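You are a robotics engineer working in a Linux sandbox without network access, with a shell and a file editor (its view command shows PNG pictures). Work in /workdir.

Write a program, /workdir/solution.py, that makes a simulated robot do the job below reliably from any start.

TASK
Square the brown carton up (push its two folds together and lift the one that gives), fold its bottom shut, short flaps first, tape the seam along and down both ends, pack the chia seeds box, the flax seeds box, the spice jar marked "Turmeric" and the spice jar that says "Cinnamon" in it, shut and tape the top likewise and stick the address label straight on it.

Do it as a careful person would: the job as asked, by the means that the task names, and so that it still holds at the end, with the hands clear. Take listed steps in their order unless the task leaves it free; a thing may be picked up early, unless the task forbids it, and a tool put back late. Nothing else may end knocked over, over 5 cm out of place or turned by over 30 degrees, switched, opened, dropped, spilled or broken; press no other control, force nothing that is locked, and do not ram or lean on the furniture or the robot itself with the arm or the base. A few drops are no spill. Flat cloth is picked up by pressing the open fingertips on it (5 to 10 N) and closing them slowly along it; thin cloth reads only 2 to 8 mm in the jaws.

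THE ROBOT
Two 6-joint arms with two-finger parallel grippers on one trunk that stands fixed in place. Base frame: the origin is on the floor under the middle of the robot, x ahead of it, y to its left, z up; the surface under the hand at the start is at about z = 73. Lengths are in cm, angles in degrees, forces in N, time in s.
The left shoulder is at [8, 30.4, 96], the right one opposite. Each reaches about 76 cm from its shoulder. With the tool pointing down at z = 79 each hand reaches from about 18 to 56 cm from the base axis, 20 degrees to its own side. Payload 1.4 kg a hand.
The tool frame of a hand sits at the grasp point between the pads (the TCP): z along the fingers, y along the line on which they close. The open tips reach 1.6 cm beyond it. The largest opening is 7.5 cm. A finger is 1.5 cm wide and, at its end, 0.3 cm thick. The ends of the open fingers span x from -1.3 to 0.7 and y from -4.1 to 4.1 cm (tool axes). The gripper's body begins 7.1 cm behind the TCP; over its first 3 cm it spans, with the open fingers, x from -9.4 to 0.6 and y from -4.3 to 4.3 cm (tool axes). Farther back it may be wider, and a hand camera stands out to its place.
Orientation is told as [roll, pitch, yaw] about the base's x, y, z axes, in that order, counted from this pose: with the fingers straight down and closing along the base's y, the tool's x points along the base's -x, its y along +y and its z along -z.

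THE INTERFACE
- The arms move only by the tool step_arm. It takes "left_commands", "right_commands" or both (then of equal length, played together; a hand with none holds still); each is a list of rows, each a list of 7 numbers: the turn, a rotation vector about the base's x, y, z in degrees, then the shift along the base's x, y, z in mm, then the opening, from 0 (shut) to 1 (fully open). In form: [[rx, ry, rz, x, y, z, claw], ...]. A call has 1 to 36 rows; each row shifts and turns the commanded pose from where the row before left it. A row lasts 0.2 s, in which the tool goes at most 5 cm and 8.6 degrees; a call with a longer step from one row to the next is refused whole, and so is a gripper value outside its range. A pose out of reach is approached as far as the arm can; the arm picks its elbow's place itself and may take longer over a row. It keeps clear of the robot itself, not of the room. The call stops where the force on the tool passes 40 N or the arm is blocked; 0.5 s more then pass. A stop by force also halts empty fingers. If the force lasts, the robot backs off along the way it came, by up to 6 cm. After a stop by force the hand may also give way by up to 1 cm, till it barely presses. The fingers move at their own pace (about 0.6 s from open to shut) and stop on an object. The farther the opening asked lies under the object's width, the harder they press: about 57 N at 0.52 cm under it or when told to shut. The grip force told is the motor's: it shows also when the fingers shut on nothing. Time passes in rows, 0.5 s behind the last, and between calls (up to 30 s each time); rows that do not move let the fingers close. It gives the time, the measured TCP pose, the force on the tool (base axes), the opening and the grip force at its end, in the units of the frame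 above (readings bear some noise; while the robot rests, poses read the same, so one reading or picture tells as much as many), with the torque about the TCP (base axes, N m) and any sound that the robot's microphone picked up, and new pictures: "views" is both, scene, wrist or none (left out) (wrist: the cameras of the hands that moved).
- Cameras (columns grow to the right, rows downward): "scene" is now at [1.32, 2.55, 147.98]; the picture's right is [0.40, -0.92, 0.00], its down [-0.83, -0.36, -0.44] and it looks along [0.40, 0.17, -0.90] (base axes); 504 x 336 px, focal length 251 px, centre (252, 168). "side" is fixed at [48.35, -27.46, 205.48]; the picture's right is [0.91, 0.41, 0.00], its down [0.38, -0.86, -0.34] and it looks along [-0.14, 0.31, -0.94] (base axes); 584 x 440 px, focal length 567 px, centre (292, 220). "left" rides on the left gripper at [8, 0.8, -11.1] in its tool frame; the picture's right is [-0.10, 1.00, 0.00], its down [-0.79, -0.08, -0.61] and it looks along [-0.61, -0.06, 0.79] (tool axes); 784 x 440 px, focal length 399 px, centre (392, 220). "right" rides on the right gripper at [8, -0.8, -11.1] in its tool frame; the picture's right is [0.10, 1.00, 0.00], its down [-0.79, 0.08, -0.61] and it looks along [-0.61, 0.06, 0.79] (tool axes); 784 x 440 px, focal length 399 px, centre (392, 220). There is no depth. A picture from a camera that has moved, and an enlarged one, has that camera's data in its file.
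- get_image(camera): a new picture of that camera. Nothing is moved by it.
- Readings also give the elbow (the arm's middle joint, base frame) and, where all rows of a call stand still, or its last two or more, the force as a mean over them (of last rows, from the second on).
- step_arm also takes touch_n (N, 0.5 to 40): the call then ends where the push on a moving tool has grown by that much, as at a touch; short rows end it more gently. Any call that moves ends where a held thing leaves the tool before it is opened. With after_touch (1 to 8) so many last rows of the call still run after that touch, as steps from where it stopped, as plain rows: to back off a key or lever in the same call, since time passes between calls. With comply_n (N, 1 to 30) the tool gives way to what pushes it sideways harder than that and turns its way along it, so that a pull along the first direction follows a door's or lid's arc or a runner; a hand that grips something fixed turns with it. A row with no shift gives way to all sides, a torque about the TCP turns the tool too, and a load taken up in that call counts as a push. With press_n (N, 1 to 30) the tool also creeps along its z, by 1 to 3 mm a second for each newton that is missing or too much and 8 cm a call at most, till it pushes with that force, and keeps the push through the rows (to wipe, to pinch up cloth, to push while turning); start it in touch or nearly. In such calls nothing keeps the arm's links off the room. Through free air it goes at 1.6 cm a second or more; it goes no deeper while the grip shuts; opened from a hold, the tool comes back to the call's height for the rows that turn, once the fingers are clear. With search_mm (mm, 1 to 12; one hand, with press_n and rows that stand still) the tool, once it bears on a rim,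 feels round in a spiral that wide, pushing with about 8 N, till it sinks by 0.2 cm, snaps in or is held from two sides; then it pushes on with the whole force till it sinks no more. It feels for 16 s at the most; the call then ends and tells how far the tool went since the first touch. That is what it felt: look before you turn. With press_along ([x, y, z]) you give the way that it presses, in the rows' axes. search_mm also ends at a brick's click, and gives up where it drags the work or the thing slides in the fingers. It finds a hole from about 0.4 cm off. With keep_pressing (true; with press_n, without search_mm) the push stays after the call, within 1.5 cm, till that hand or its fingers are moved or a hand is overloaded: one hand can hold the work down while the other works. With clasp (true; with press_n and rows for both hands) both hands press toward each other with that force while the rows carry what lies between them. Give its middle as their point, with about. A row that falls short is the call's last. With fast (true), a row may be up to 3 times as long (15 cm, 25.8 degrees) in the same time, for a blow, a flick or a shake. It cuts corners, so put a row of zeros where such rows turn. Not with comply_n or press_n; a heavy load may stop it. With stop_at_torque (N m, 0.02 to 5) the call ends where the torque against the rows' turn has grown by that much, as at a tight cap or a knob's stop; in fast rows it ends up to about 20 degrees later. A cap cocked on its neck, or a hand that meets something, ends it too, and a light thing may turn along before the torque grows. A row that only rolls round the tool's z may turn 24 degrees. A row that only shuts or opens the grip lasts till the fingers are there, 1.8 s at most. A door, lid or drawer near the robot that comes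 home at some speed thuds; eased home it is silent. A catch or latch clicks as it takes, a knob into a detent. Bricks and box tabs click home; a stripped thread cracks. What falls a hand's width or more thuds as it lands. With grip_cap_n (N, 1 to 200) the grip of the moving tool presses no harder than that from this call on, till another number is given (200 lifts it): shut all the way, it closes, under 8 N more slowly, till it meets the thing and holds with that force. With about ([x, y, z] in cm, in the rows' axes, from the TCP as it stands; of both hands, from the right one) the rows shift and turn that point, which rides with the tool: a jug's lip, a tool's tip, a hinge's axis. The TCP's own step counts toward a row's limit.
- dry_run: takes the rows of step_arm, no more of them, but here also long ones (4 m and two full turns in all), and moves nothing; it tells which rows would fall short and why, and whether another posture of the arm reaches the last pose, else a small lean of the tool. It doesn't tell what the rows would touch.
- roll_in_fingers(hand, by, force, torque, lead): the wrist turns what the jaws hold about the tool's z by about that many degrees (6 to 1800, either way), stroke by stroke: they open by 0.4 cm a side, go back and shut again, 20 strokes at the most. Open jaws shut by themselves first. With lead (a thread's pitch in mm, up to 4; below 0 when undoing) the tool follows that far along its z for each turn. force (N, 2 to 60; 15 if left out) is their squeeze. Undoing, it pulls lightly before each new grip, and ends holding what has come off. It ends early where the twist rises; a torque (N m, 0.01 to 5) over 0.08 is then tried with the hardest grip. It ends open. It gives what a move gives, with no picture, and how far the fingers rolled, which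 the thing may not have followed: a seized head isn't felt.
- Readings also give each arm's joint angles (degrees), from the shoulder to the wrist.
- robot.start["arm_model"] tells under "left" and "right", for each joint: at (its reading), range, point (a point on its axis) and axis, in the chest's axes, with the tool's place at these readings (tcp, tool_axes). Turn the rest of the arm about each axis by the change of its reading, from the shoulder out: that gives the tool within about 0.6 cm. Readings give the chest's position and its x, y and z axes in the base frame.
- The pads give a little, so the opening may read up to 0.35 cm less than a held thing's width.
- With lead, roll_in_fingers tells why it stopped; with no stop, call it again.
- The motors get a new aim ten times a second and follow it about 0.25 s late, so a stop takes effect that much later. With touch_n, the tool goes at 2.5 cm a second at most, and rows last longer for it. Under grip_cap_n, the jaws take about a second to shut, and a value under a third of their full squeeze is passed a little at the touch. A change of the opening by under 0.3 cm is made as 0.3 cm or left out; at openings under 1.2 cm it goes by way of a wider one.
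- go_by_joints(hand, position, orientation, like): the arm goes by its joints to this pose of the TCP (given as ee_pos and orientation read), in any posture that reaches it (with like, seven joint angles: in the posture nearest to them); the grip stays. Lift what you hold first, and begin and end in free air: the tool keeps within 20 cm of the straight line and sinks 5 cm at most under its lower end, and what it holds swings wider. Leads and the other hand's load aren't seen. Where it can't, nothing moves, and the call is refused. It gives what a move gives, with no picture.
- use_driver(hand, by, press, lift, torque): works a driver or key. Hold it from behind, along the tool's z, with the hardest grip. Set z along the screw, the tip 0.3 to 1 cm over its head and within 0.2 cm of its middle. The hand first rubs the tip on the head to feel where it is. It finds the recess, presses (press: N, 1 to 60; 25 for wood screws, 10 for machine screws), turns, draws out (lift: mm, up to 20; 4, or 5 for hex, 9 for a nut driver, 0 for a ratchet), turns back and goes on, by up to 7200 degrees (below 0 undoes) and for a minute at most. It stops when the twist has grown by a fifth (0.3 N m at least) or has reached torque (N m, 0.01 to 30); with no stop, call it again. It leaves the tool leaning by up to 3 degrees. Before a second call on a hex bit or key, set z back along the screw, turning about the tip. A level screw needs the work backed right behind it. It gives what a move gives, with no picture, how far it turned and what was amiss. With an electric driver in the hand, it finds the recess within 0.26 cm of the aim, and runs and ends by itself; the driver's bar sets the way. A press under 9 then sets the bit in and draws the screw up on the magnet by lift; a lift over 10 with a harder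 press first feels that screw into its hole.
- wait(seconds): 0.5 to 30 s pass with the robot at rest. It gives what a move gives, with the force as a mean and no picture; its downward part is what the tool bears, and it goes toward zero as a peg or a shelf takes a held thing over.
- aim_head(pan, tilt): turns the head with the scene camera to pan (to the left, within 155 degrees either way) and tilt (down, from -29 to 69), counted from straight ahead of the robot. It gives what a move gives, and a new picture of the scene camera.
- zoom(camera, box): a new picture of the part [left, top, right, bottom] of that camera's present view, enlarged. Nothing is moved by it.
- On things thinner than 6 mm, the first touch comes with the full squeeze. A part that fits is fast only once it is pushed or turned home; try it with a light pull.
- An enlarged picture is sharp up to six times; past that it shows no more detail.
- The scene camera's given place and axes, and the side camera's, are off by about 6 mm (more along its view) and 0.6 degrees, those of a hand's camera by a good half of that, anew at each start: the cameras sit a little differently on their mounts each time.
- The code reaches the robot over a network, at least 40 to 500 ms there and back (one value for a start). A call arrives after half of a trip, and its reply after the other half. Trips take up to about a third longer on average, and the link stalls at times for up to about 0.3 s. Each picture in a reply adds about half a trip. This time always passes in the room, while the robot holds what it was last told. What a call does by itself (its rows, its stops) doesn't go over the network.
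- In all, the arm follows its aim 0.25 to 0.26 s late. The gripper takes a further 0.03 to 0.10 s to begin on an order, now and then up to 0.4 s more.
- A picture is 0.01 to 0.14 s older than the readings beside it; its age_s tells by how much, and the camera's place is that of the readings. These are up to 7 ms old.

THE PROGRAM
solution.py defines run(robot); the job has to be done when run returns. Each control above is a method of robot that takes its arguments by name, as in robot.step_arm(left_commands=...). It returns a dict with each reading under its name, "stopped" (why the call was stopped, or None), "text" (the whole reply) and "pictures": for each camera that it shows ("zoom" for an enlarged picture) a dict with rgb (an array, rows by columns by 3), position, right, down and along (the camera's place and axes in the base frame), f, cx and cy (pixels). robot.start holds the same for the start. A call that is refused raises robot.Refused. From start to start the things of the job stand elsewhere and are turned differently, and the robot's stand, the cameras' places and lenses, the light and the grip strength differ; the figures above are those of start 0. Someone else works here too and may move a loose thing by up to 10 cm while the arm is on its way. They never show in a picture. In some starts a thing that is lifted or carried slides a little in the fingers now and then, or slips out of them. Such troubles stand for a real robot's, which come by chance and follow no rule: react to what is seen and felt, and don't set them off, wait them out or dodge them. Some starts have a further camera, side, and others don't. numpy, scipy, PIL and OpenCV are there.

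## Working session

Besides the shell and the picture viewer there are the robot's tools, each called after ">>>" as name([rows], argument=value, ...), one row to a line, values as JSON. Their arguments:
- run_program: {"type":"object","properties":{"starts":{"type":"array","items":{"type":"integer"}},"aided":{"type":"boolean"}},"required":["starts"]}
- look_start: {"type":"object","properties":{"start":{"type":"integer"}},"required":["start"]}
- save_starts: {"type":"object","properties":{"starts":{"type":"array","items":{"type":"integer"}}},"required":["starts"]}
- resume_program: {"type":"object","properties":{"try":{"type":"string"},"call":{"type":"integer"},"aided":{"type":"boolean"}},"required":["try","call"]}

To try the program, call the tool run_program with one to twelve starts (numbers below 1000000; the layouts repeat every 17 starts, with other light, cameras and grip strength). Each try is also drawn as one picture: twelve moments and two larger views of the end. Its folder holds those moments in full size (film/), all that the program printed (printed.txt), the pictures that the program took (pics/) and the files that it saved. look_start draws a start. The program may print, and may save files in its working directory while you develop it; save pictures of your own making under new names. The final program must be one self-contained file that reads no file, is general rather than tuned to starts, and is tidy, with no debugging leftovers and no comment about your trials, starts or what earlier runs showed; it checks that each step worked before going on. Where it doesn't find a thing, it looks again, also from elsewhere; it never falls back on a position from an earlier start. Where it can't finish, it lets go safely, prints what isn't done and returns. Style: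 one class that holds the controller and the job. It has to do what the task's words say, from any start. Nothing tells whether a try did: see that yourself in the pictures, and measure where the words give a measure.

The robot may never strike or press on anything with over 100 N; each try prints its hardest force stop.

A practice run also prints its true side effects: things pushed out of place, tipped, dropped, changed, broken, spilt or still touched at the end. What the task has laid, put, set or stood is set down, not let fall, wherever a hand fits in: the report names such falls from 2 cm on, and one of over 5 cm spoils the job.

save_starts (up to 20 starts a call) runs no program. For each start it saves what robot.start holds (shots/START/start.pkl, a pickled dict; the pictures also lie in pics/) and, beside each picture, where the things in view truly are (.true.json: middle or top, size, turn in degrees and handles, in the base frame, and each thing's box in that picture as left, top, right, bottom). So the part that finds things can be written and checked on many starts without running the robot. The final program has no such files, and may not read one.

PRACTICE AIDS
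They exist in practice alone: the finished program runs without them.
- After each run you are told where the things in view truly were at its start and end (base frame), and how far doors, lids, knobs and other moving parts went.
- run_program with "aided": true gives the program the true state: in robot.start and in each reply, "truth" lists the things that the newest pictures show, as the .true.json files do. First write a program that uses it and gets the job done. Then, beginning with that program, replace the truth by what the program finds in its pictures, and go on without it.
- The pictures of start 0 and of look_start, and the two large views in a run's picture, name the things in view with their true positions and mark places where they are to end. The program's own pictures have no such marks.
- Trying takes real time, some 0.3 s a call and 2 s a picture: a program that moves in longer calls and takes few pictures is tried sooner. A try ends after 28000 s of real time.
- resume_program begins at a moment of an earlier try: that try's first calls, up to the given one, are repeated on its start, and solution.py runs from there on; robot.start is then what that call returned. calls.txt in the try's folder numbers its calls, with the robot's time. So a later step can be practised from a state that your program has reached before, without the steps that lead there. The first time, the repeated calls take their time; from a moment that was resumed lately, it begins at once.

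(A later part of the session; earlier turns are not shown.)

View /workdir/view/a.png

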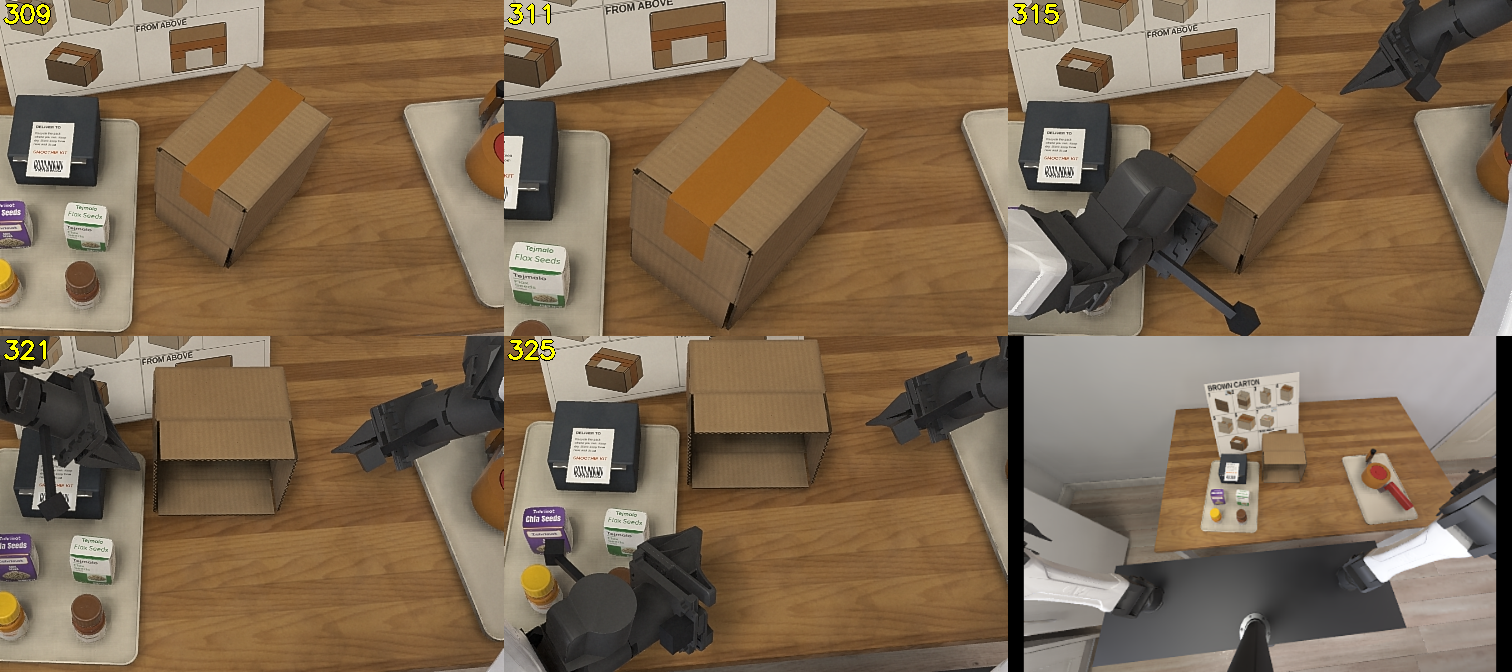

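```bash
cd /workdir && cat > tools/data.py <<'EOF'
from S import *
import re
def samples(run):
    """(bot, picture, logged fit, truth text) for each logged measurement of the carton"""
    calls=[l.split()[-1] for l in open(f'runs/{run}/calls.txt')]
    Z_=sorted(int(f.split('/')[-1].split('_')[0]) for f in glob.glob(f'runs/{run}/pics/*_zoom.png'))
    zi=np.cumsum([c=='zoom' for c in calls])-1
    sts=sorted(int(f.split('st_')[-1][:4]) for f in glob.glob(f'runs/{run}/st_*'))
    for l in open(f'runs/{run}/log.txt'):
        m=re.match(r'\s+(m|SEARCH) q=(\S+) at \[(.*?)\] yaw (\S+) skew (\S+) up \[(.*?)\] \[(\d+)\](.*)',l)
        if not m: continue
        n=int(m[7]); k=n-2; N=[]
        while calls[k]=='zoom': N.insert(0,Z_[zi[k]]); k-=1
        if not N: continue
        st=max(s for s in sts if s<=n or s==sts[0]); b=bot(run,st); stage=sts.index(max([s for s in sts if s<n] or sts[:1]))+1
        p=np.array(m[3].split(),float); yaw=float(m[4]); lying=abs(p[2]-79.85)<.3
        f=shift(p)@turn(Z,yaw)@(turn(X,90) if lying else np.eye(4))
        b.carton=dict(frame=f,skew=float(m[5]),upper=np.array(m[6].split(),float),lower=np.full(4,90.*(stage>=6 and (lying or p[2]<80))))
        yield b,mosaic(run,N,b),dict(run=run,call=n,q=float(m[2]),kind=m[1],truth=m[8],stage=stage)
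EOF
cat > /tmp/a.py <<'EOF'
import sys; sys.path.insert(0,'tools')
from data import *
ims=[]
for s,k in ((31,8),(22,2),(23,7),(24,14),(25,4),(27,16),(32,3),(33,9)):
    L=list(samples(f'070_start{s}')); b,p,i=L[min(k,len(L)-1)]
    pal=b.paleness(cv2.GaussianBlur(tones(p['rgb']),(0,0),1.5))
    m=cv2.applyColorMap(((pal+.3)/1.1*255).clip(0,255).astype(np.uint8),cv2.COLORMAP_JET)[...,::-1]
    ims+=[label(cv2.resize(p['rgb'],(378,252)),s),cv2.resize(m,(378,252))]
sheet(ims,4)
EOF
./py /tmp/a.py
```

```text
/workdir/S.py:49: RuntimeWarning: invalid value encountered in cast
  im*=min(1.6,235/np.percentile(im,99.5)); p=dict(T[0],rgb=im.clip(0,255).astype(np.uint8),cx=cx,cy=cy)
```

View /workdir/view/a.png

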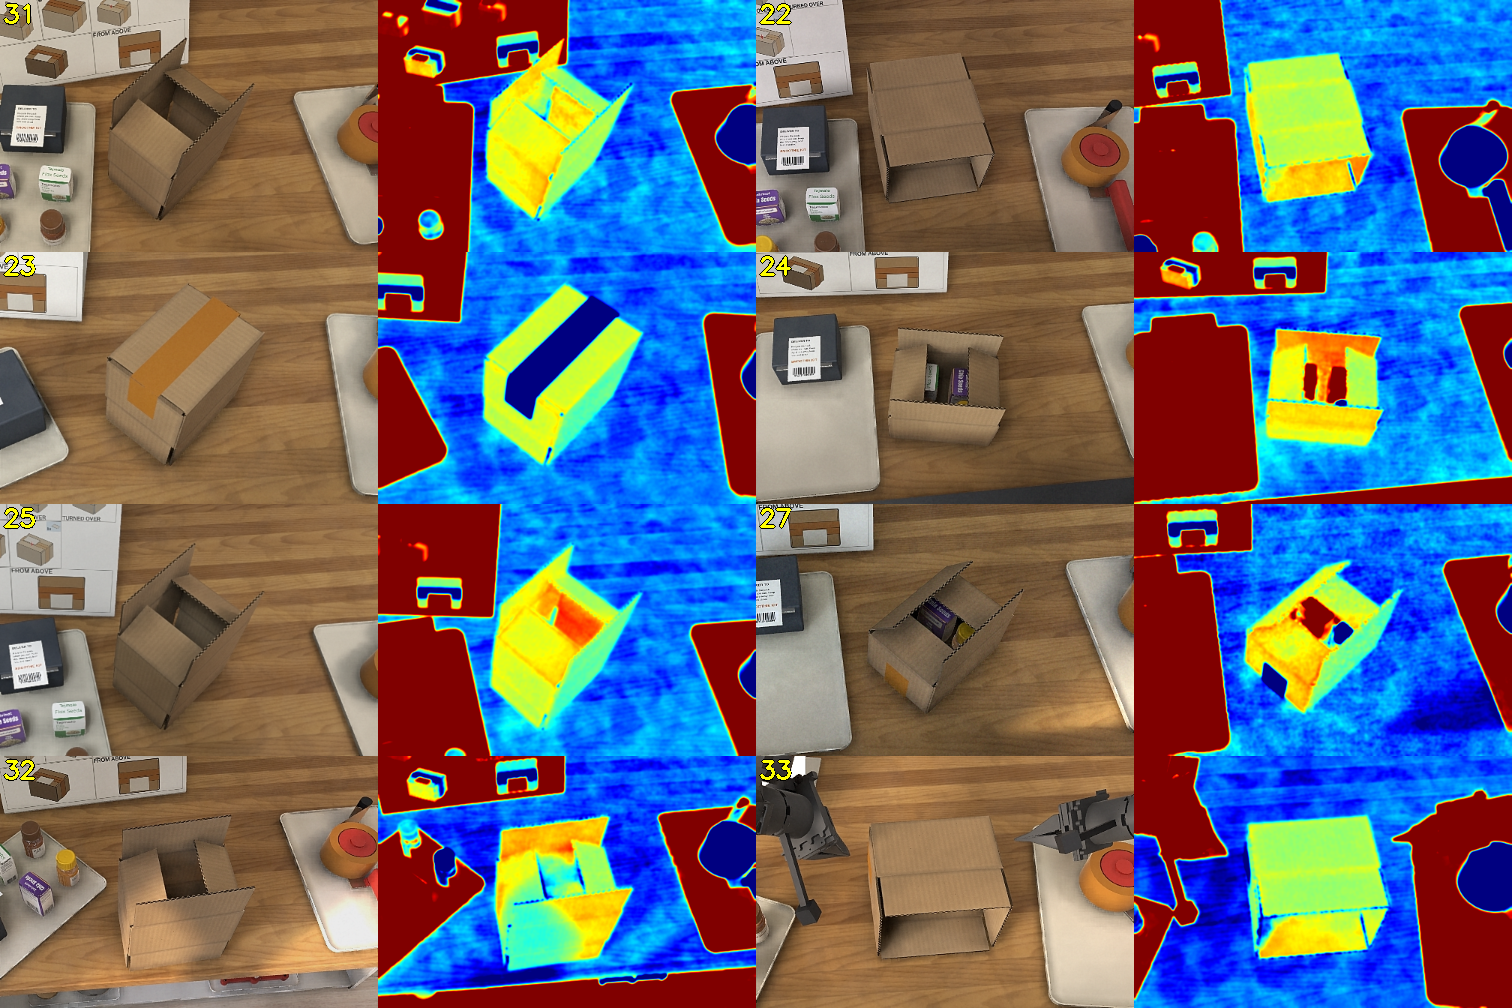

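```bash
cd /workdir && python3 - <<'EOF'
import sys,re; sys.path.insert(0,'/workdir/tools')
from ed import sub
sub('src/b_vision.py','''def table_grid(''','''def silhouette(picture, solids):
    mask = np.zeros(picture['rgb'].shape[:2], np.uint8)
    for solid in solids:
        cv2.fillConvexPoly(mask, cv2.convexHull((8 * project(picture, corners(solid))).astype(np.int32)), 1, shift=3)
    return mask > 0


def uncovered(picture):
    """1 for the pixels that no arm hides, else 0."""
    free = np.ones(picture['rgb'].shape[:2], np.float32)
    for centre, radius in zip(*picture.get('balls', ((), ()))):
        distance = (centre - picture['position']) @ picture['along']
        if distance > radius + 1:
            cv2.circle(free, project(picture, centre).astype(int).tolist(), int(radius * picture['f'] / distance), 0, -1)
    return free


def overlap(picture, solids):
    """How well boxes cover the pixels of a picture that look like them, and no others; 1 at best."""
    inside, likeness = silhouette(picture, solids), picture['likeness']
    depth = (solids[0][0][:3, 3] - picture['position']) @ picture['along']
    around = (cv2.dilate(inside.astype(np.uint8), np.ones((int(6 * picture['f'] / depth),) * 2)) > 0) & ~inside
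    return (likeness[inside].sum() - likeness[around].clip(0, 1).sum()) / (abs(likeness[inside]).sum() + 50)


def table_grid(''')
sub('src/b_vision.py','''    free = np.ones(picture['rgb'].shape[:2], np.float32)
    for centre, radius in zip(*picture.get('balls', ((), ()))):
        distance = (centre - picture['position']) @ picture['along']
        if distance > radius + 1:
            cv2.circle(free, project(picture, centre).astype(int).tolist(), int(radius * picture['f'] / distance), 0, -1)
    image[sample(free, pixels) < .99] = np.nan
''','''    image[sample(uncovered(picture), pixels) < .99] = np.nan
''')
sub('src/f_survey.py','''    def measure_carton(''','''    def for_carton(self, picture):
        """The picture with what else stands in it, and with a likeness for each pixel: 1 for card or tape, -1 for the table."""
        others = [solid for name in (*THINGS, 'tape gun') for solid in self.solids.get(name, [])]
        paleness = cv2.medianBlur(self.paleness(cv2.GaussianBlur(tones(picture['rgb']), (0, 0), 1)), 5)
        likeness = np.interp(paleness, (-.8, -.55, -.4, .08, .2, .62, .8), (1, 0, -1, -1, 1, 1, -.15)).astype(np.float32)
        likeness = cv2.morphologyEx(likeness, cv2.MORPH_OPEN, np.ones((3, 3)))
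        return dict(picture, solids=others, likeness=likeness * uncovered(picture) * ~silhouette(picture, others))

    def measure_carton(''')
EOF
cat > /tmp/a.py <<'EOF'
import sys; sys.path.insert(0,'tools')
from data import *
import warnings; warnings.simplefilter('ignore')
out=[]
for s in (17,19,20,22,23,24,25,26,27,31,32,33):
    line=''
    for b,p,i in samples(f'070_start{s}'):
        p=b.for_carton(p); o=overlap(p,list(carton_panels(b.carton).values()))
        line+=f" {i['stage']}{'S' if i['kind']!='m' else ':'}{i['q']*100:.0f}/{o*100:.0f}"
    print(s,line)
EOF
./py /tmp/a.py
```

```text
17  1:37/96 1:37/92 1:38/93 2:32/87 3:18/42 3S21/42 4:14/11 4S19/-71
19  1:39/96 1:37/95 2:32/87 3:35/90 4:32/91 4:34/84 4:38/86 5:28/92 6:43/91 7:35/85 8:35/81 9:33/75 10:33/73 11:33/73 12:37/85 13:32/85 13:40/87
20  1:39/97 1:39/95 2:27/89 3:15/34 3S24/-104 4:23/-106 4S26/-123 4:18/-44 4S27/-59
22  1:37/97 1:35/96 1:36/94 2:34/92 3:33/96 4:31/91 4:36/94 4:38/93 5:29/92 6:41/95 7:39/96 8:39/91 9:38/89 10:37/88 11:37/87 12:38/93 13:33/93 13:37/92 13:42/94 14:29/91
23  1:39/98 1:39/97 2:27/90 3:33/98 4:29/95 4:33/88 4:38/89 5:28/93 6:42/94 7:36/92 8:35/86 9:32/84 10:32/84 11:33/84 12:36/90 13:30/88 13:34/87 13:40/92 14:31/91
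24  1:37/97 1:36/90 2:30/90 3:33/94 4:31/91 4:33/87 4:39/89 5:28/91 6:40/95 7:37/88 8:35/85 9:33/82 10:32/81 11:32/80 12:37/88 13:32/87 13:36/88 13:40/92 14:42/91 14:28/90
25  1:40/98 1:41/95 2:29/96 3:37/98 4:31/96 4:34/92 4:37/94 5:27/89 6:49/97 7:33/93 8:31/89 9:29/85 10:29/84 11:29/85 12:37/88 13:33/89 13:35/89 13:40/92 14:41/92 14:29/91
26  1:36/99 1:36/99 1:37/99 1:36/99 1:36/99
27  1:34/97 1:35/94 2:31/88 3:33/94 4:29/88 4:34/91 4:35/92 5:26/92 6:40/94 7:35/87 8:34/82 9:32/79 10:33/77 11:33/77 12:35/92 13:31/89 13:35/90 13:38/93 14:27/92
31  1:35/98 1:29/93 1:26/67 1:23/58 1:38/95 1:38/95 2:30/90 3:36/94 4:30/91 4:32/87 4:36/90 5:28/91 6:24/-50 7:35/-48 7:35/-48 7:34/-48 7:34/-48
32  1:35/94 1:39/88 2:34/85 3:38/88 4:33/72 4:36/83 4:6/65 4S34/94 5:33/84 5:11/-93 5S19/36 5:18/-45 5S25/55 5:33/79 5:25/84 6:36/93 7:38/84 8:37/83 9:35/80 10:35/80 11:35/81 12:38/90 13:32/82 13:29/85
33  1:37/97 1:37/93 1:36/92 2:31/88 3:33/91 4:31/86 4:35/91 4:38/88 5:29/91 6:42/89 7:38/79 8:37/77 9:36/71 10:36/69 11:35/70 12:39/86 13:32/80 13:36/83 13:41/90 14:29/86
```

```bash
cd /workdir && cat > /tmp/a.py <<'EOF'
import sys; sys.path.insert(0,'tools')
from data import *
import warnings; warnings.simplefilter('ignore')
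ims=[]
for s,k in ((33,13),(19,11),(32,4),(31,2)):
    b,p,i=list(samples(f'070_start{s}'))[k]; p=b.for_carton(p); S_=list(carton_panels(b.carton).values())
    m=silhouette(p,S_); e=np.dstack([(p['likeness']*127+127).astype(np.uint8)]*3); c=m^cv2.erode(m.astype(np.uint8),np.ones((3,3))).astype(bool); e[c]=(255,0,0); im=p['rgb'].copy(); im[c]=(0,255,255)
    ims+=[label(cv2.resize(im,(378,252)),f"{s} {overlap(p,S_):.2f}"),cv2.resize(e,(378,252))]; print(i)
sheet(ims,4)
EOF
./py /tmp/a.py
```

```text
{'run': '070_start33', 'call': 511, 'q': 0.36, 'kind': 'm', 'truth': '  C=[41.4, -12.2, 78.0] yaw -100.0 tilt 90 rightW=90', 'stage': 10}
{'run': '070_start19', 'call': 332, 'q': 0.33, 'kind': 'm', 'truth': '  C=[40.9, -12.2, 78.0] yaw -100.0 tilt 90 rightW=90', 'stage': 9}
{'run': '070_start32', 'call': 158, 'q': 0.33, 'kind': 'm', 'truth': '  C=[41.2, -22.1, 84.4] yaw -48.0 tilt 90', 'stage': 4}
{'run': '070_start31', 'call': 122, 'q': 0.26, 'kind': 'm', 'truth': '  C=[49.8, -19.3, 73.2] yaw -84.0 tilt 0', 'stage': 1}
```

View /workdir/view/a.png

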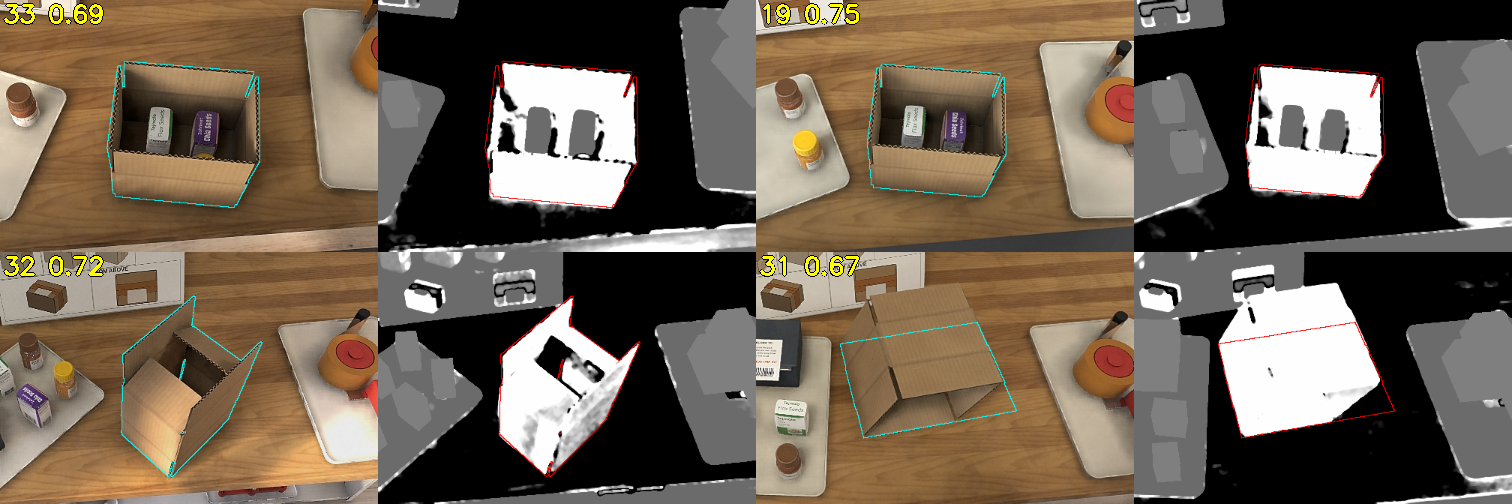

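```bash
cd /workdir && python3 - <<'EOF'
import sys,re; sys.path.insert(0,'/workdir/tools')
from ed import sub
sub('src/b_vision.py','''def table_grid(''','''def slide_over(picture, solids):
    """The level shift that lays boxes best over the pixels that look like them."""
    mask, middle = silhouette(picture, solids), np.mean([frame[:3, 3] for frame, _ in solids], 0)
    left, top, width, height = cv2.boundingRect(mask.astype(np.uint8))
    fit = cv2.matchTemplate(picture['likeness'], mask[top:top + height, left:left + width].astype(np.float32), cv2.TM_CCORR)
    return on_level(picture, project(picture, middle) + cv2.minMaxLoc(fit)[3] - (left, top), middle[2]) - middle


def shrunk(picture, factor):
    size = np.array(picture['rgb'].shape[1::-1]) // factor
    images = {key: cv2.resize(picture[key][:size[1] * factor, :size[0] * factor], tuple(size), interpolation=cv2.INTER_AREA)
              for key in ('rgb', 'likeness')}
    return dict(picture, **images, **{key: picture[key] / factor for key in ('f', 'cx', 'cy')})


def table_grid(''')
sub('src/a_geometry.py','''def moving_panels(''','''def carton_solids(carton):
    return list(carton_panels(carton).values())


def moved(carton, offset=(0, 0, 0), yaw=0):
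    """The carton's state after a shift and a turn about its middle."""
    return dict(carton, frame=shift(offset) @ turn(Z, yaw, apply(carton['frame'], carton_middle(carton))) @ carton['frame'])


def moving_panels(''')
sub('src/a_geometry.py','''def carton_top(carton):
    """A frame in the middle of the shut upper flaps' outer face, with x along their seam."""
    return carton['frame'] @ shift((WIDTH / 2 * cos(carton['skew']), WIDTH / 2 * (sin(carton['skew']) - 1), HEIGHT / 2 + BOARD))
''','''def carton_middle(carton):
    """The middle of the tube in the carton's frame."""
    return WIDTH / 2 * np.array([cos(carton['skew']), sin(carton['skew']) - 1, 0])


def carton_top(carton):
    """A frame in the middle of the shut upper flaps' outer face, with x along their seam."""
    return carton['frame'] @ shift(carton_middle(carton) + (HEIGHT / 2 + BOARD) * Z)
''')
s=open('src/f_survey.py').read()
a=s.index("    def for_carton("); b=s.index("    def confirm(")
s=s[:a]+'''    def for_carton(self, picture):
        """The picture with what else stands in it, and a likeness for each pixel: 1 for card or tape, -1 for the table."""
        others = [solid for name in (*THINGS, 'tape gun') for solid in self.solids[name]]
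        image = cv2.GaussianBlur(tones(picture['rgb']), (0, 0), 1)
        likeness = np.interp(self.paleness(image), (-.8, -.55, -.4, .08, .2, .62, .8), (1, 0, -1, -1, 1, 1, -.15))
        likeness *= np.interp(image[..., 0] - np.median(image[..., 0]), (-1, -.5), (0, 1))
        likeness = cv2.morphologyEx(likeness.astype(np.float32), cv2.MORPH_OPEN, np.ones((4, 4)))
        below_edge = box(np.eye(4), (10, -90, TABLE - .1), (self.table_edge + .5, 60, TABLE))
        return dict(picture, solids=others, likeness=likeness * uncovered(picture) * ~silhouette(picture, [below_edge, *others]))

    def fit_carton(self, picture, carton, reach=2., turned=4., skew=3., flaps=0.):
        """Corrects a state's pose, skew and upper flaps, which may be off by so much. Returns how well it fits, and it."""
        def changed(values):
            return dict(moved(carton, (*values[:2], 0), values[2]), skew=carton['skew'] + values[3],
                        upper=carton['upper'] + values[4:])

        def model(values):
            return outline(carton_solids(changed(values)))

        steps = np.arange(-2 * reach, 2 * reach + .1, .6)
        offsets = np.column_stack(grid(steps, steps, [0]))
        guesses = []
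        for yaw in np.linspace(-2, 2, 2 * int(turned / 2) + 1) * turned:
            scores = scan(picture, model, np.r_[0, 0, yaw, np.zeros(5)], offsets)
            guess = np.r_[offsets[scores.argmax(), :2], yaw, np.zeros(5)]
            guesses.append((scores.max() + overlap(picture, model(guess)[1]) / 2, guess))
        guesses = [guess for _, guess in sorted(guesses, key=lambda guess: -guess[0])[:3]] + [np.zeros(8)]
        spread = np.r_[.8, .8, 3, skew, np.broadcast_to(flaps, 4)] + .01
        values, quality = fit_best([picture], model, guesses, spread, keep=2)
        return quality + overlap(picture, model(values)[1]), changed(values)

    def variants(self, carton):
        """The states that a carton may be in if its creases have not kept or taken their bends."""
        rigid = carton['lower'].min() > 80 or carton['upper'].min() > 80
        skews = [carton['skew']] if rigid else [2, 20, 38, 55, 72, 88, 110] if self.lying(carton) else [45, 65, 88, 112]
        uppers = [] if self.lying(carton) else [(0, 0, 0, 0), (0, 60, 0, 60), (0, 88, 42, 88), (42, 88, 42, 88), (90,) * 4]
        states = [dict(carton, skew=skew, upper=np.array(upper, float))
                  for skew in skews for upper in [carton['upper'], *uppers] if abs(skew - 90) < 10 or max(upper) < 70]
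        return [dict(state, frame=state['frame'] @ shift((carton_middle(carton) - carton_middle(state)) * (1, not self.lying(carton), 0)))
                for state in states]

    def find_carton(self, *states):
        """Searches the table for the carton, which was last in one of some states."""
        self.park()
        picture = self.for_carton(self.look(corners(box(np.eye(4), (18, -46, TABLE), (72, 16, TABLE + 20)))))
        coarse, guesses = shrunk(picture, 3), []
        for state in states:
            state = moved(state, (WORK_SPOT - state['frame'][:3, 3]) * (1, 1, 0))
            state = moved(state, slide_over(coarse, carton_solids(state)))
            for variant in self.variants(state):
                turns = [moved(variant, yaw=yaw) for yaw in sorted(np.arange(-170, 181, 10), key=abs)[:36 if self.lying(state) else 18]]
                turns = [moved(turned, slide_over(coarse, carton_solids(turned))) for turned in turns]
                guesses += sorted(((overlap(coarse, carton_solids(turned)), turned) for turned in turns), key=lambda g: -g[0])[:2]
        guesses = [guess for _, guess in sorted(guesses, key=lambda guess: -guess[0])[:8]]
        fits = [self.fit_carton(picture, guess, .6, 2.5, 7 * (guess['lower'].min() < 80), 12 * (not self.lying(guess))) for guess in guesses]
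        quality, carton = max(fits, key=lambda fit: fit[0])
        self.note('search', *[(round(float(q), 2), int(c['skew']), c['upper'].round()) for q, c in sorted(fits, key=lambda fit: -fit[0])[:3]])
        if quality < .9:
            raise Trouble('lost sight of the carton')
        self.carton = carton

    def check_carton(self, *others, **spreads):
        """Measures the carton. If it is not as expected it is searched for, also in other states."""
        points = np.concatenate([corners(solid) for solid in carton_solids(self.carton)])
        self.clear_view(points)
        picture = self.for_carton(self.look(points + (points - points.mean(0)) * .25))
        quality, carton = self.fit_carton(picture, self.carton, **spreads)
        self.note('fit', quality, carton)
        if quality > 1.1:
            self.carton = carton
        else:
            self.find_carton(self.carton, *others)

'''+s[b:]
open('src/f_survey.py','w').write(s)
sub('src/m_job.py','''    def lying(self):
        return abs(self.carton['frame'][2, 2]) < .5
''','''    def lying(self, carton=None):
        return abs((carton or self.carton)['frame'][2, 2]) < .5
''')
EOF
cat > /tmp/a.py <<'EOF'
import sys; sys.path.insert(0,'tools')
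from data import *
import warnings; warnings.simplefilter('ignore')
for s in (17,19,20,24,27,31,32,33):
    line=''
    for b,p,i in samples(f'070_start{s}'):
        p=b.for_carton(p); o=overlap(p,list(carton_panels(b.carton).values()))
        line+=f" {i['stage']}{'S' if i['kind']!='m' else ':'}{i['q']*100+o*100:.0f}"
    print(s,line)
EOF
./py /tmp/a.py
```

```text
17  1:133 1:129 1:131 2:119 3:60 3S63 4:25 4S-52
19  1:135 1:132 2:119 3:125 4:123 4:118 4:124 5:120 6:134 7:120 8:116 9:108 10:106 11:106 12:122 13:117 13:127
20  1:136 1:134 2:116 3:49 3S-80 4:-83 4S-97 4:-26 4S-32
24  1:134 1:126 2:120 3:127 4:122 4:120 4:128 5:119 6:135 7:125 8:120 9:115 10:113 11:112 12:125 13:119 13:124 13:132 14:133 14:118
27  1:131 1:129 2:119 3:127 4:117 4:125 4:127 5:118 6:134 7:122 8:116 9:111 10:110 11:110 12:127 13:120 13:125 13:131 14:119
31  1:133 1:122 1:93 1:81 1:133 1:133 2:120 3:130 4:121 4:119 4:126 5:119 6:-26 7:-13 7:-13 7:-14 7:-14
32  1:129 1:127 2:119 3:126 4:105 4:119 4:71 4S128 5:117 5:-82 5S55 5:-27 5S80 5:112 5:109 6:129 7:122 8:120 9:115 10:115 11:116 12:128 13:114 13:114
33  1:134 1:130 1:128 2:119 3:124 4:117 4:126 4:126 5:120 6:131 7:117 8:114 9:107 10:105 11:105 12:125 13:112 13:119 13:131 14:115Traceback (most recent call last):
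  File "<stdin>", line 19, in <module>
  File "/workdir/tools/ed.py", line 4, in sub
    assert s.count(old)>=1, ('missing', path, old[:60])
           ^^^^^^^^^^^^^^^
AssertionError: ('missing', 'src/a_geometry.py', 'def moving_panels(')
```

```bash
cd /workdir && grep -ln "def moving_panels" src/*; python3 - <<'EOF'
import sys,re; sys.path.insert(0,'/workdir/tools')
from ed import sub
sub('src/b_models.py','''def moving_panels(''','''def carton_solids(carton):
    return list(carton_panels(carton).values())


def moved(carton, offset=(0, 0, 0), yaw=0):
    """The carton's state after a shift and a turn about its middle."""
    return dict(carton, frame=shift(offset) @ turn(Z, yaw, apply(carton['frame'], carton_middle(carton))) @ carton['frame'])


def lying(carton):
    return abs(carton['frame'][2, 2]) < .5


def variants(carton):
    """The states that a carton may be in if its creases have not kept or taken their bends."""
    rigid = carton['lower'].min() > 80
    if lying(carton):
        return [dict(carton, skew=skew) for skew in ([90] if rigid else [2, 20, 38, 55, 72, 88, 110])]
    uppers = carton['upper'], (0, 0, 0, 0), (0, 60, 0, 60), (0, 88, 42, 88), (42, 88, 42, 88), (90, 90, 90, 90)
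    return [dict(carton, skew=skew, upper=np.array(upper, float))
            for skew in ([90] if rigid else [45, 65, 88, 112]) for upper in uppers if abs(skew - 90) < 10 or max(upper) < 70]


def moving_panels(''')
sub('src/b_models.py','''def carton_top(carton):
    """A frame in the middle of the shut upper flaps' outer face, with x along their seam."""
    return carton['frame'] @ shift((WIDTH / 2 * cos(carton['skew']), WIDTH / 2 * (sin(carton['skew']) - 1), HEIGHT / 2 + BOARD))
''','''def carton_middle(carton):
    """The middle of the tube in the carton's frame."""
    return WIDTH / 2 * np.array([cos(carton['skew']), sin(carton['skew']) - 1, 0])


def carton_top(carton):
    """A frame in the middle of the shut upper flaps' outer face, with x along their seam."""
    return carton['frame'] @ shift(carton_middle(carton) + (HEIGHT / 2 + BOARD) * Z)
''')
s=open('src/f_survey.py').read()
a=s.index("    def for_carton("); b=s.index("    def confirm(")
s=s[:a]+'''    def for_carton(self, picture):
        """The picture with what else stands in it, and a likeness for each pixel: 1 for card or tape, -1 for the table."""
        others = [solid for name in (*THINGS, 'tape gun') for solid in self.solids[name]]
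        image = cv2.GaussianBlur(tones(picture['rgb']), (0, 0), 1)
        likeness = np.interp(self.paleness(image), (-.8, -.55, -.4, .08, .2, .62, .8), (1, 0, -1, -1, 1, 1, -.1))
        likeness *= np.interp(image[..., 0] - np.median(image[..., 0]), (-1, -.5), (0, 1))
        likeness = cv2.morphologyEx(likeness.astype(np.float32), cv2.MORPH_OPEN, np.ones((4, 4)))
        off_table = box(np.eye(4), (10, -90, TABLE - .1), (self.table_edge + .5, 60, TABLE))
        return dict(picture, solids=others, likeness=likeness * uncovered(picture) * ~silhouette(picture, [off_table, *others]))

    @staticmethod
    def fit_carton(picture, carton, reach=2., turned=4., skew=3., flaps=0.):
        """Corrects a state's pose, skew and upper flaps, which may be off by so much. Returns how well it fits, and it."""
        def changed(values):
            return dict(moved(carton, (*values[:2], 0), values[2]), skew=carton['skew'] + values[3],
                        upper=carton['upper'] + values[4:])

        def model(values):
            return outline(carton_solids(changed(values)))

        steps = np.arange(-2 * reach, 2 * reach + .1, .6)
        offsets = np.column_stack(grid(steps, steps, [0]))
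        guesses = []
        for yaw in np.linspace(-2, 2, 2 * int(turned / 2) + 1) * turned:
            scores = scan(picture, model, np.r_[0, 0, yaw, np.zeros(5)], offsets)
            guess = np.r_[offsets[scores.argmax(), :2], yaw, np.zeros(5)]
            guesses.append((scores.max() + overlap(picture, model(guess)[1]) / 2, guess))
        guesses = [guess for _, guess in sorted(guesses, key=lambda guess: -guess[0])[:3]] + [np.zeros(8)]
        spread = np.r_[.8, .8, 3, skew, np.broadcast_to(flaps, 4)] + .01
        values, quality = fit_best([picture], model, guesses, spread, keep=2)
        return quality + overlap(picture, model(values)[1]), changed(values)

    def find_carton(self, *states):
        """Searches the table for the carton, which is in one of some states or in a variant of them."""
        self.park()
        picture = self.for_carton(self.look(corners(box(np.eye(4), (18, -46, TABLE), (72, 16, TABLE + 20)))))
        coarse, guesses = shrunk(picture, 3), []
        for state in itertools.chain(*map(variants, states)):
            state = moved(state, (WORK_SPOT - state['frame'][:3, 3]) * (1, 1, 0))
            state = moved(state, slide_over(coarse, carton_solids(state)))
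            turns = [moved(state, yaw=yaw) for yaw in range(-90, 90, 10)]
            turns = [moved(turned, slide_over(coarse, carton_solids(turned))) for turned in turns]
            guesses += sorted(((overlap(coarse, carton_solids(turned)), turned) for turned in turns), key=lambda g: -g[0])[:2]
        fits = [self.fit_carton(picture, guess, .6, 2.5, 7 * (guess['lower'].min() < 80), 12 * (not lying(guess)))
                for _, guess in sorted(guesses, key=lambda guess: -guess[0])[:8]]
        quality, carton = max(fits, key=lambda fit: fit[0])
        self.note('SEARCH', quality, carton)
        if quality < .9:
            raise Trouble('lost sight of the carton')
        self.carton = carton

    def check_carton(self, *others, **spreads):
        """Measures the carton. If it is not as expected it is searched for, also in other states."""
        points = np.concatenate([corners(solid) for solid in carton_solids(self.carton)])
        self.clear_view(points)
        picture = self.for_carton(self.look(points + (points - points.mean(0)) * .25))
        quality, carton = self.fit_carton(picture, self.carton, **spreads)
        self.note('m', quality, carton)
        if quality > 1.1:
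            self.carton = carton
        else:
            self.find_carton(self.carton, *others)

'''+s[b:]
open('src/f_survey.py','w').write(s)
sub('src/m_job.py','''    def lying(self):
        return abs(self.carton['frame'][2, 2]) < .5

''','')
s=open('src/m_job.py').read().replace('self.lying()','lying(self.carton)'); open('src/m_job.py','w').write(s)
EOF
./py /tmp/a.py
```

```text
src/b_models.py
17  1:133 1:130 1:131 2:119 3:61 3S58 4:47 4S-55
19  1:135 1:130 2:118 3:123 4:122 4:121 4:127 5:119 6:133 7:115 8:112 9:106 10:104 11:103 12:119 13:112 13:125
20  1:135 1:135 2:116 3:47 3S-77 4:-83 4S-95 4:-23 4S-22
24  1:133 1:128 2:118 3:124 4:120 4:123 4:131 5:119 6:133 7:120 8:114 9:108 10:106 11:105 12:120 13:114 13:122 13:130 14:133 14:118
27  1:130 1:130 2:123 3:127 4:121 4:128 4:131 5:117 6:135 7:123 8:119 9:117 10:115 11:116 12:126 13:120 13:126 13:130 14:117
31  1:132 1:123 1:93 1:82 1:134 1:134 2:117 3:125 4:118 4:119 4:127 5:117 6:-32 7:-20 7:-20 7:-21 7:-21
32  1:128 1:129 2:123 3:126 4:116 4:124 4:72 4S127 5:120 5:-84 5S57 5:-32 5S77 5:120 5:109 6:128 7:124 8:121 9:118 10:118 11:118 12:128 13:115 13:111
33  1:133 1:131 1:129 2:121 3:124 4:121 4:126 4:129 5:120 6:132 7:118 8:115 9:110 10:108 11:108 12:124 13:111 13:119 13:128 14:113
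```

```bash
cd /workdir && python3 - <<'EOF'
import sys,re; sys.path.insert(0,'/workdir/tools')
from ed import sub
sub('src/b_vision.py','''    around = (cv2.dilate(inside.astype(np.uint8), np.ones((int(6 * picture['f'] / depth),) * 2)) > 0) & ~inside
''','''    away = cv2.distanceTransform((~inside).astype(np.uint8), cv2.DIST_L2, 3) * depth / picture['f']
    around = (away > .45) & (away < 3.5)
''')
sub('src/f_survey.py','quality > 1.1:','quality > 1.07:')
sub('src/b_models.py','''def variants(carton):''','''def resting(carton, frame, x, y):
    """A pose of the carton, moved so that it rests on the table with its middle over x, y."""
    points = np.concatenate([corners(solid) for solid in carton_solids(dict(carton, frame=frame))])
    return shift((x - frame[0, 3], y - frame[1, 3], TABLE - points[:, 2].min())) @ frame


def tipped(carton, x, y):
    """The state after a quarter turn away from the robot. A lying carton's upper flaps are those that point at the robot."""
    frame = resting(carton, turn(carton['frame'][:3, 0], -90) @ carton['frame'], x, y)
    if lying(carton):
        return dict(carton, frame=frame)
    opposite = [FAR, RIGHT, NEAR, LEFT]
    return {'frame': frame @ turn(X, 180), 'skew': 90, 'upper': carton['lower'][opposite], 'lower': carton['upper'][opposite]}


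def variants(carton):''')
s=open('src/h_carry.py').read()
a=s.index("    def resting("); b=s.index("    def tumble_carton(")
s=s[:a]+s[b:]
s=s.replace("self.resting(","resting(self.carton, ")
open('src/h_carry.py','w').write(s)
sub('src/h_carry.py','''        """Tips the carton a quarter turn away from the robot and sets it down at a place (x, y).

        Its ends change their names, so that the upper flaps are those that point at the robot.
        """''','''        """Tips the standing carton a quarter turn away from the robot and sets it down at a place (x, y)."""''')
sub('src/h_carry.py','''        opposite = [FAR, RIGHT, NEAR, LEFT]
        self.carton = {'frame': shift(.3 * Z) @ frames[-1] @ turn(X, 180), 'skew': 90,
                       'upper': self.carton['lower'][opposite], 'lower': self.carton['upper'][opposite]}
''','''        self.carton = tipped(dict(self.carton, frame=level), x, y)
''')
sub('src/h_carry.py','''        self.carton = dict(self.carton, frame=frames[-1])
        self.follow({hand: way[-3:]''','''        self.follow({hand: way[-3:]''')
sub('src/h_carry.py','''            middle = np.mean([frame[:3, 3] for frame in wall_frames(carton)], 0)
            self.carton = dict(carton, frame=turn(Z, 180, middle) @ carton['frame'],
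                               upper=np.roll(carton['upper'], 2), lower=np.roll(carton['lower'], 2))''','''            self.carton = dict(moved(carton, yaw=180), upper=np.roll(carton['upper'], 2), lower=np.roll(carton['lower'], 2))''')
s=open('src/g_open.py').read()
a=s.index("\n    def measure_lying_carton(")
s=s[:a].replace("self.measure_lying_carton()","self.check_carton(skew=8)")
open('src/g_open.py','w').write(s)
s=open('src/m_job.py').read()
a=s.index("    def upended("); b=s.index("    def set_upright(")
s=s[:a]+s[b:]
a=s.index("        if not lying(self.carton):\n            self.check_flaps()"); b=s.index("    def steps(")
s=s[:a]+'''        may_tip = self.carton['skew'] > 75 if lying(self.carton) else self.carton['upper'].min() == 90 and not self.packed
        self.find_carton(self.carton, *[tipped(self.carton, *WORK_SPOT[:2])] * bool(may_tip))

'''+s[b:]
open('src/m_job.py','w').write(s)
s=open('dev/wrap.py').read()
a=s.index("    def measure_carton("); b=s.index("    first, last")
s=s[:a]+s[b:]
s=s.replace("        if a[0] not in ('steer'","        if a[0] in ('m', 'SEARCH'): return s.mine(*a)\n        if a[0] not in ('steer'")
s=s.replace("def mine(s, tag='', q=0):\n        c = s.carton; f","def mine(s, tag='', q=0, c=None):\n        c = c or s.carton; f")
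open('dev/wrap.py','w').write(s)
EOF
grep -n "measure_carton\|check_flaps\|measure_lying\|upended\|carton_panels(.*).values()" src/* tools/mock3.py dev/mockmore.py; ./py /tmp/a.py
```

```text
src/b_models.py:45:    return list(carton_panels(carton).values())
src/e_calibrate.py:62:            for panel in carton_panels(self.carton).values():
src/f_survey.py:44:        values, quality = fit_best([picture], lambda v: outline(carton_panels(lying_carton(*v, 2)).values()), guesses,
src/f_survey.py:222:            return outline(carton_panels(dict(self.carton, frame=change @ self.carton['frame'])).values())
src/h_carry.py:41:        panels = np.concatenate([corners(panel) for panel in carton_panels(self.carton).values()])
tools/mock3.py:43:    def measure_carton(s,*a,**k): s.park(); return 1
dev/mockmore.py:25:Mock.check_flaps = lambda s: None
17  1:133 1:131 1:132 2:120 3:62 3S62 4:53 4S-54
19  1:135 1:131 2:119 3:125 4:122 4:122 4:128 5:119 6:134 7:116 8:114 9:108 10:106 11:105 12:121 13:113 13:126
20  1:136 1:135 2:116 3:47 3S-79 4:-84 4S-97 4:-22 4S-24
24  1:134 1:129 2:120 3:125 4:121 4:124 4:131 5:119 6:134 7:122 8:116 9:111 10:109 11:108 12:123 13:116 13:123 13:130 14:133 14:119
27  1:131 1:131 2:125 3:129 4:122 4:129 4:131 5:118 6:135 7:123 8:120 9:118 10:117 11:117 12:127 13:121 13:127 13:131 14:118
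31  1:133 1:125 1:95 1:83 1:135 1:135 2:119 3:126 4:119 4:121 4:128 5:118 6:-32 7:-21 7:-21 7:-22 7:-22
32  1:128 1:130 2:124 3:127 4:117 4:124 4:74 4S127 5:120 5:-83 5S61 5:-25 5S77 5:120 5:109 6:129 7:125 8:123 9:119 10:119 11:119 12:129 13:116 13:113
33  1:133 1:131 1:129 2:122 3:126 4:121 4:127 4:129 5:121 6:132 7:120 8:117 9:112 10:110 11:110 12:126 13:112 13:120 13:129 14:113
```

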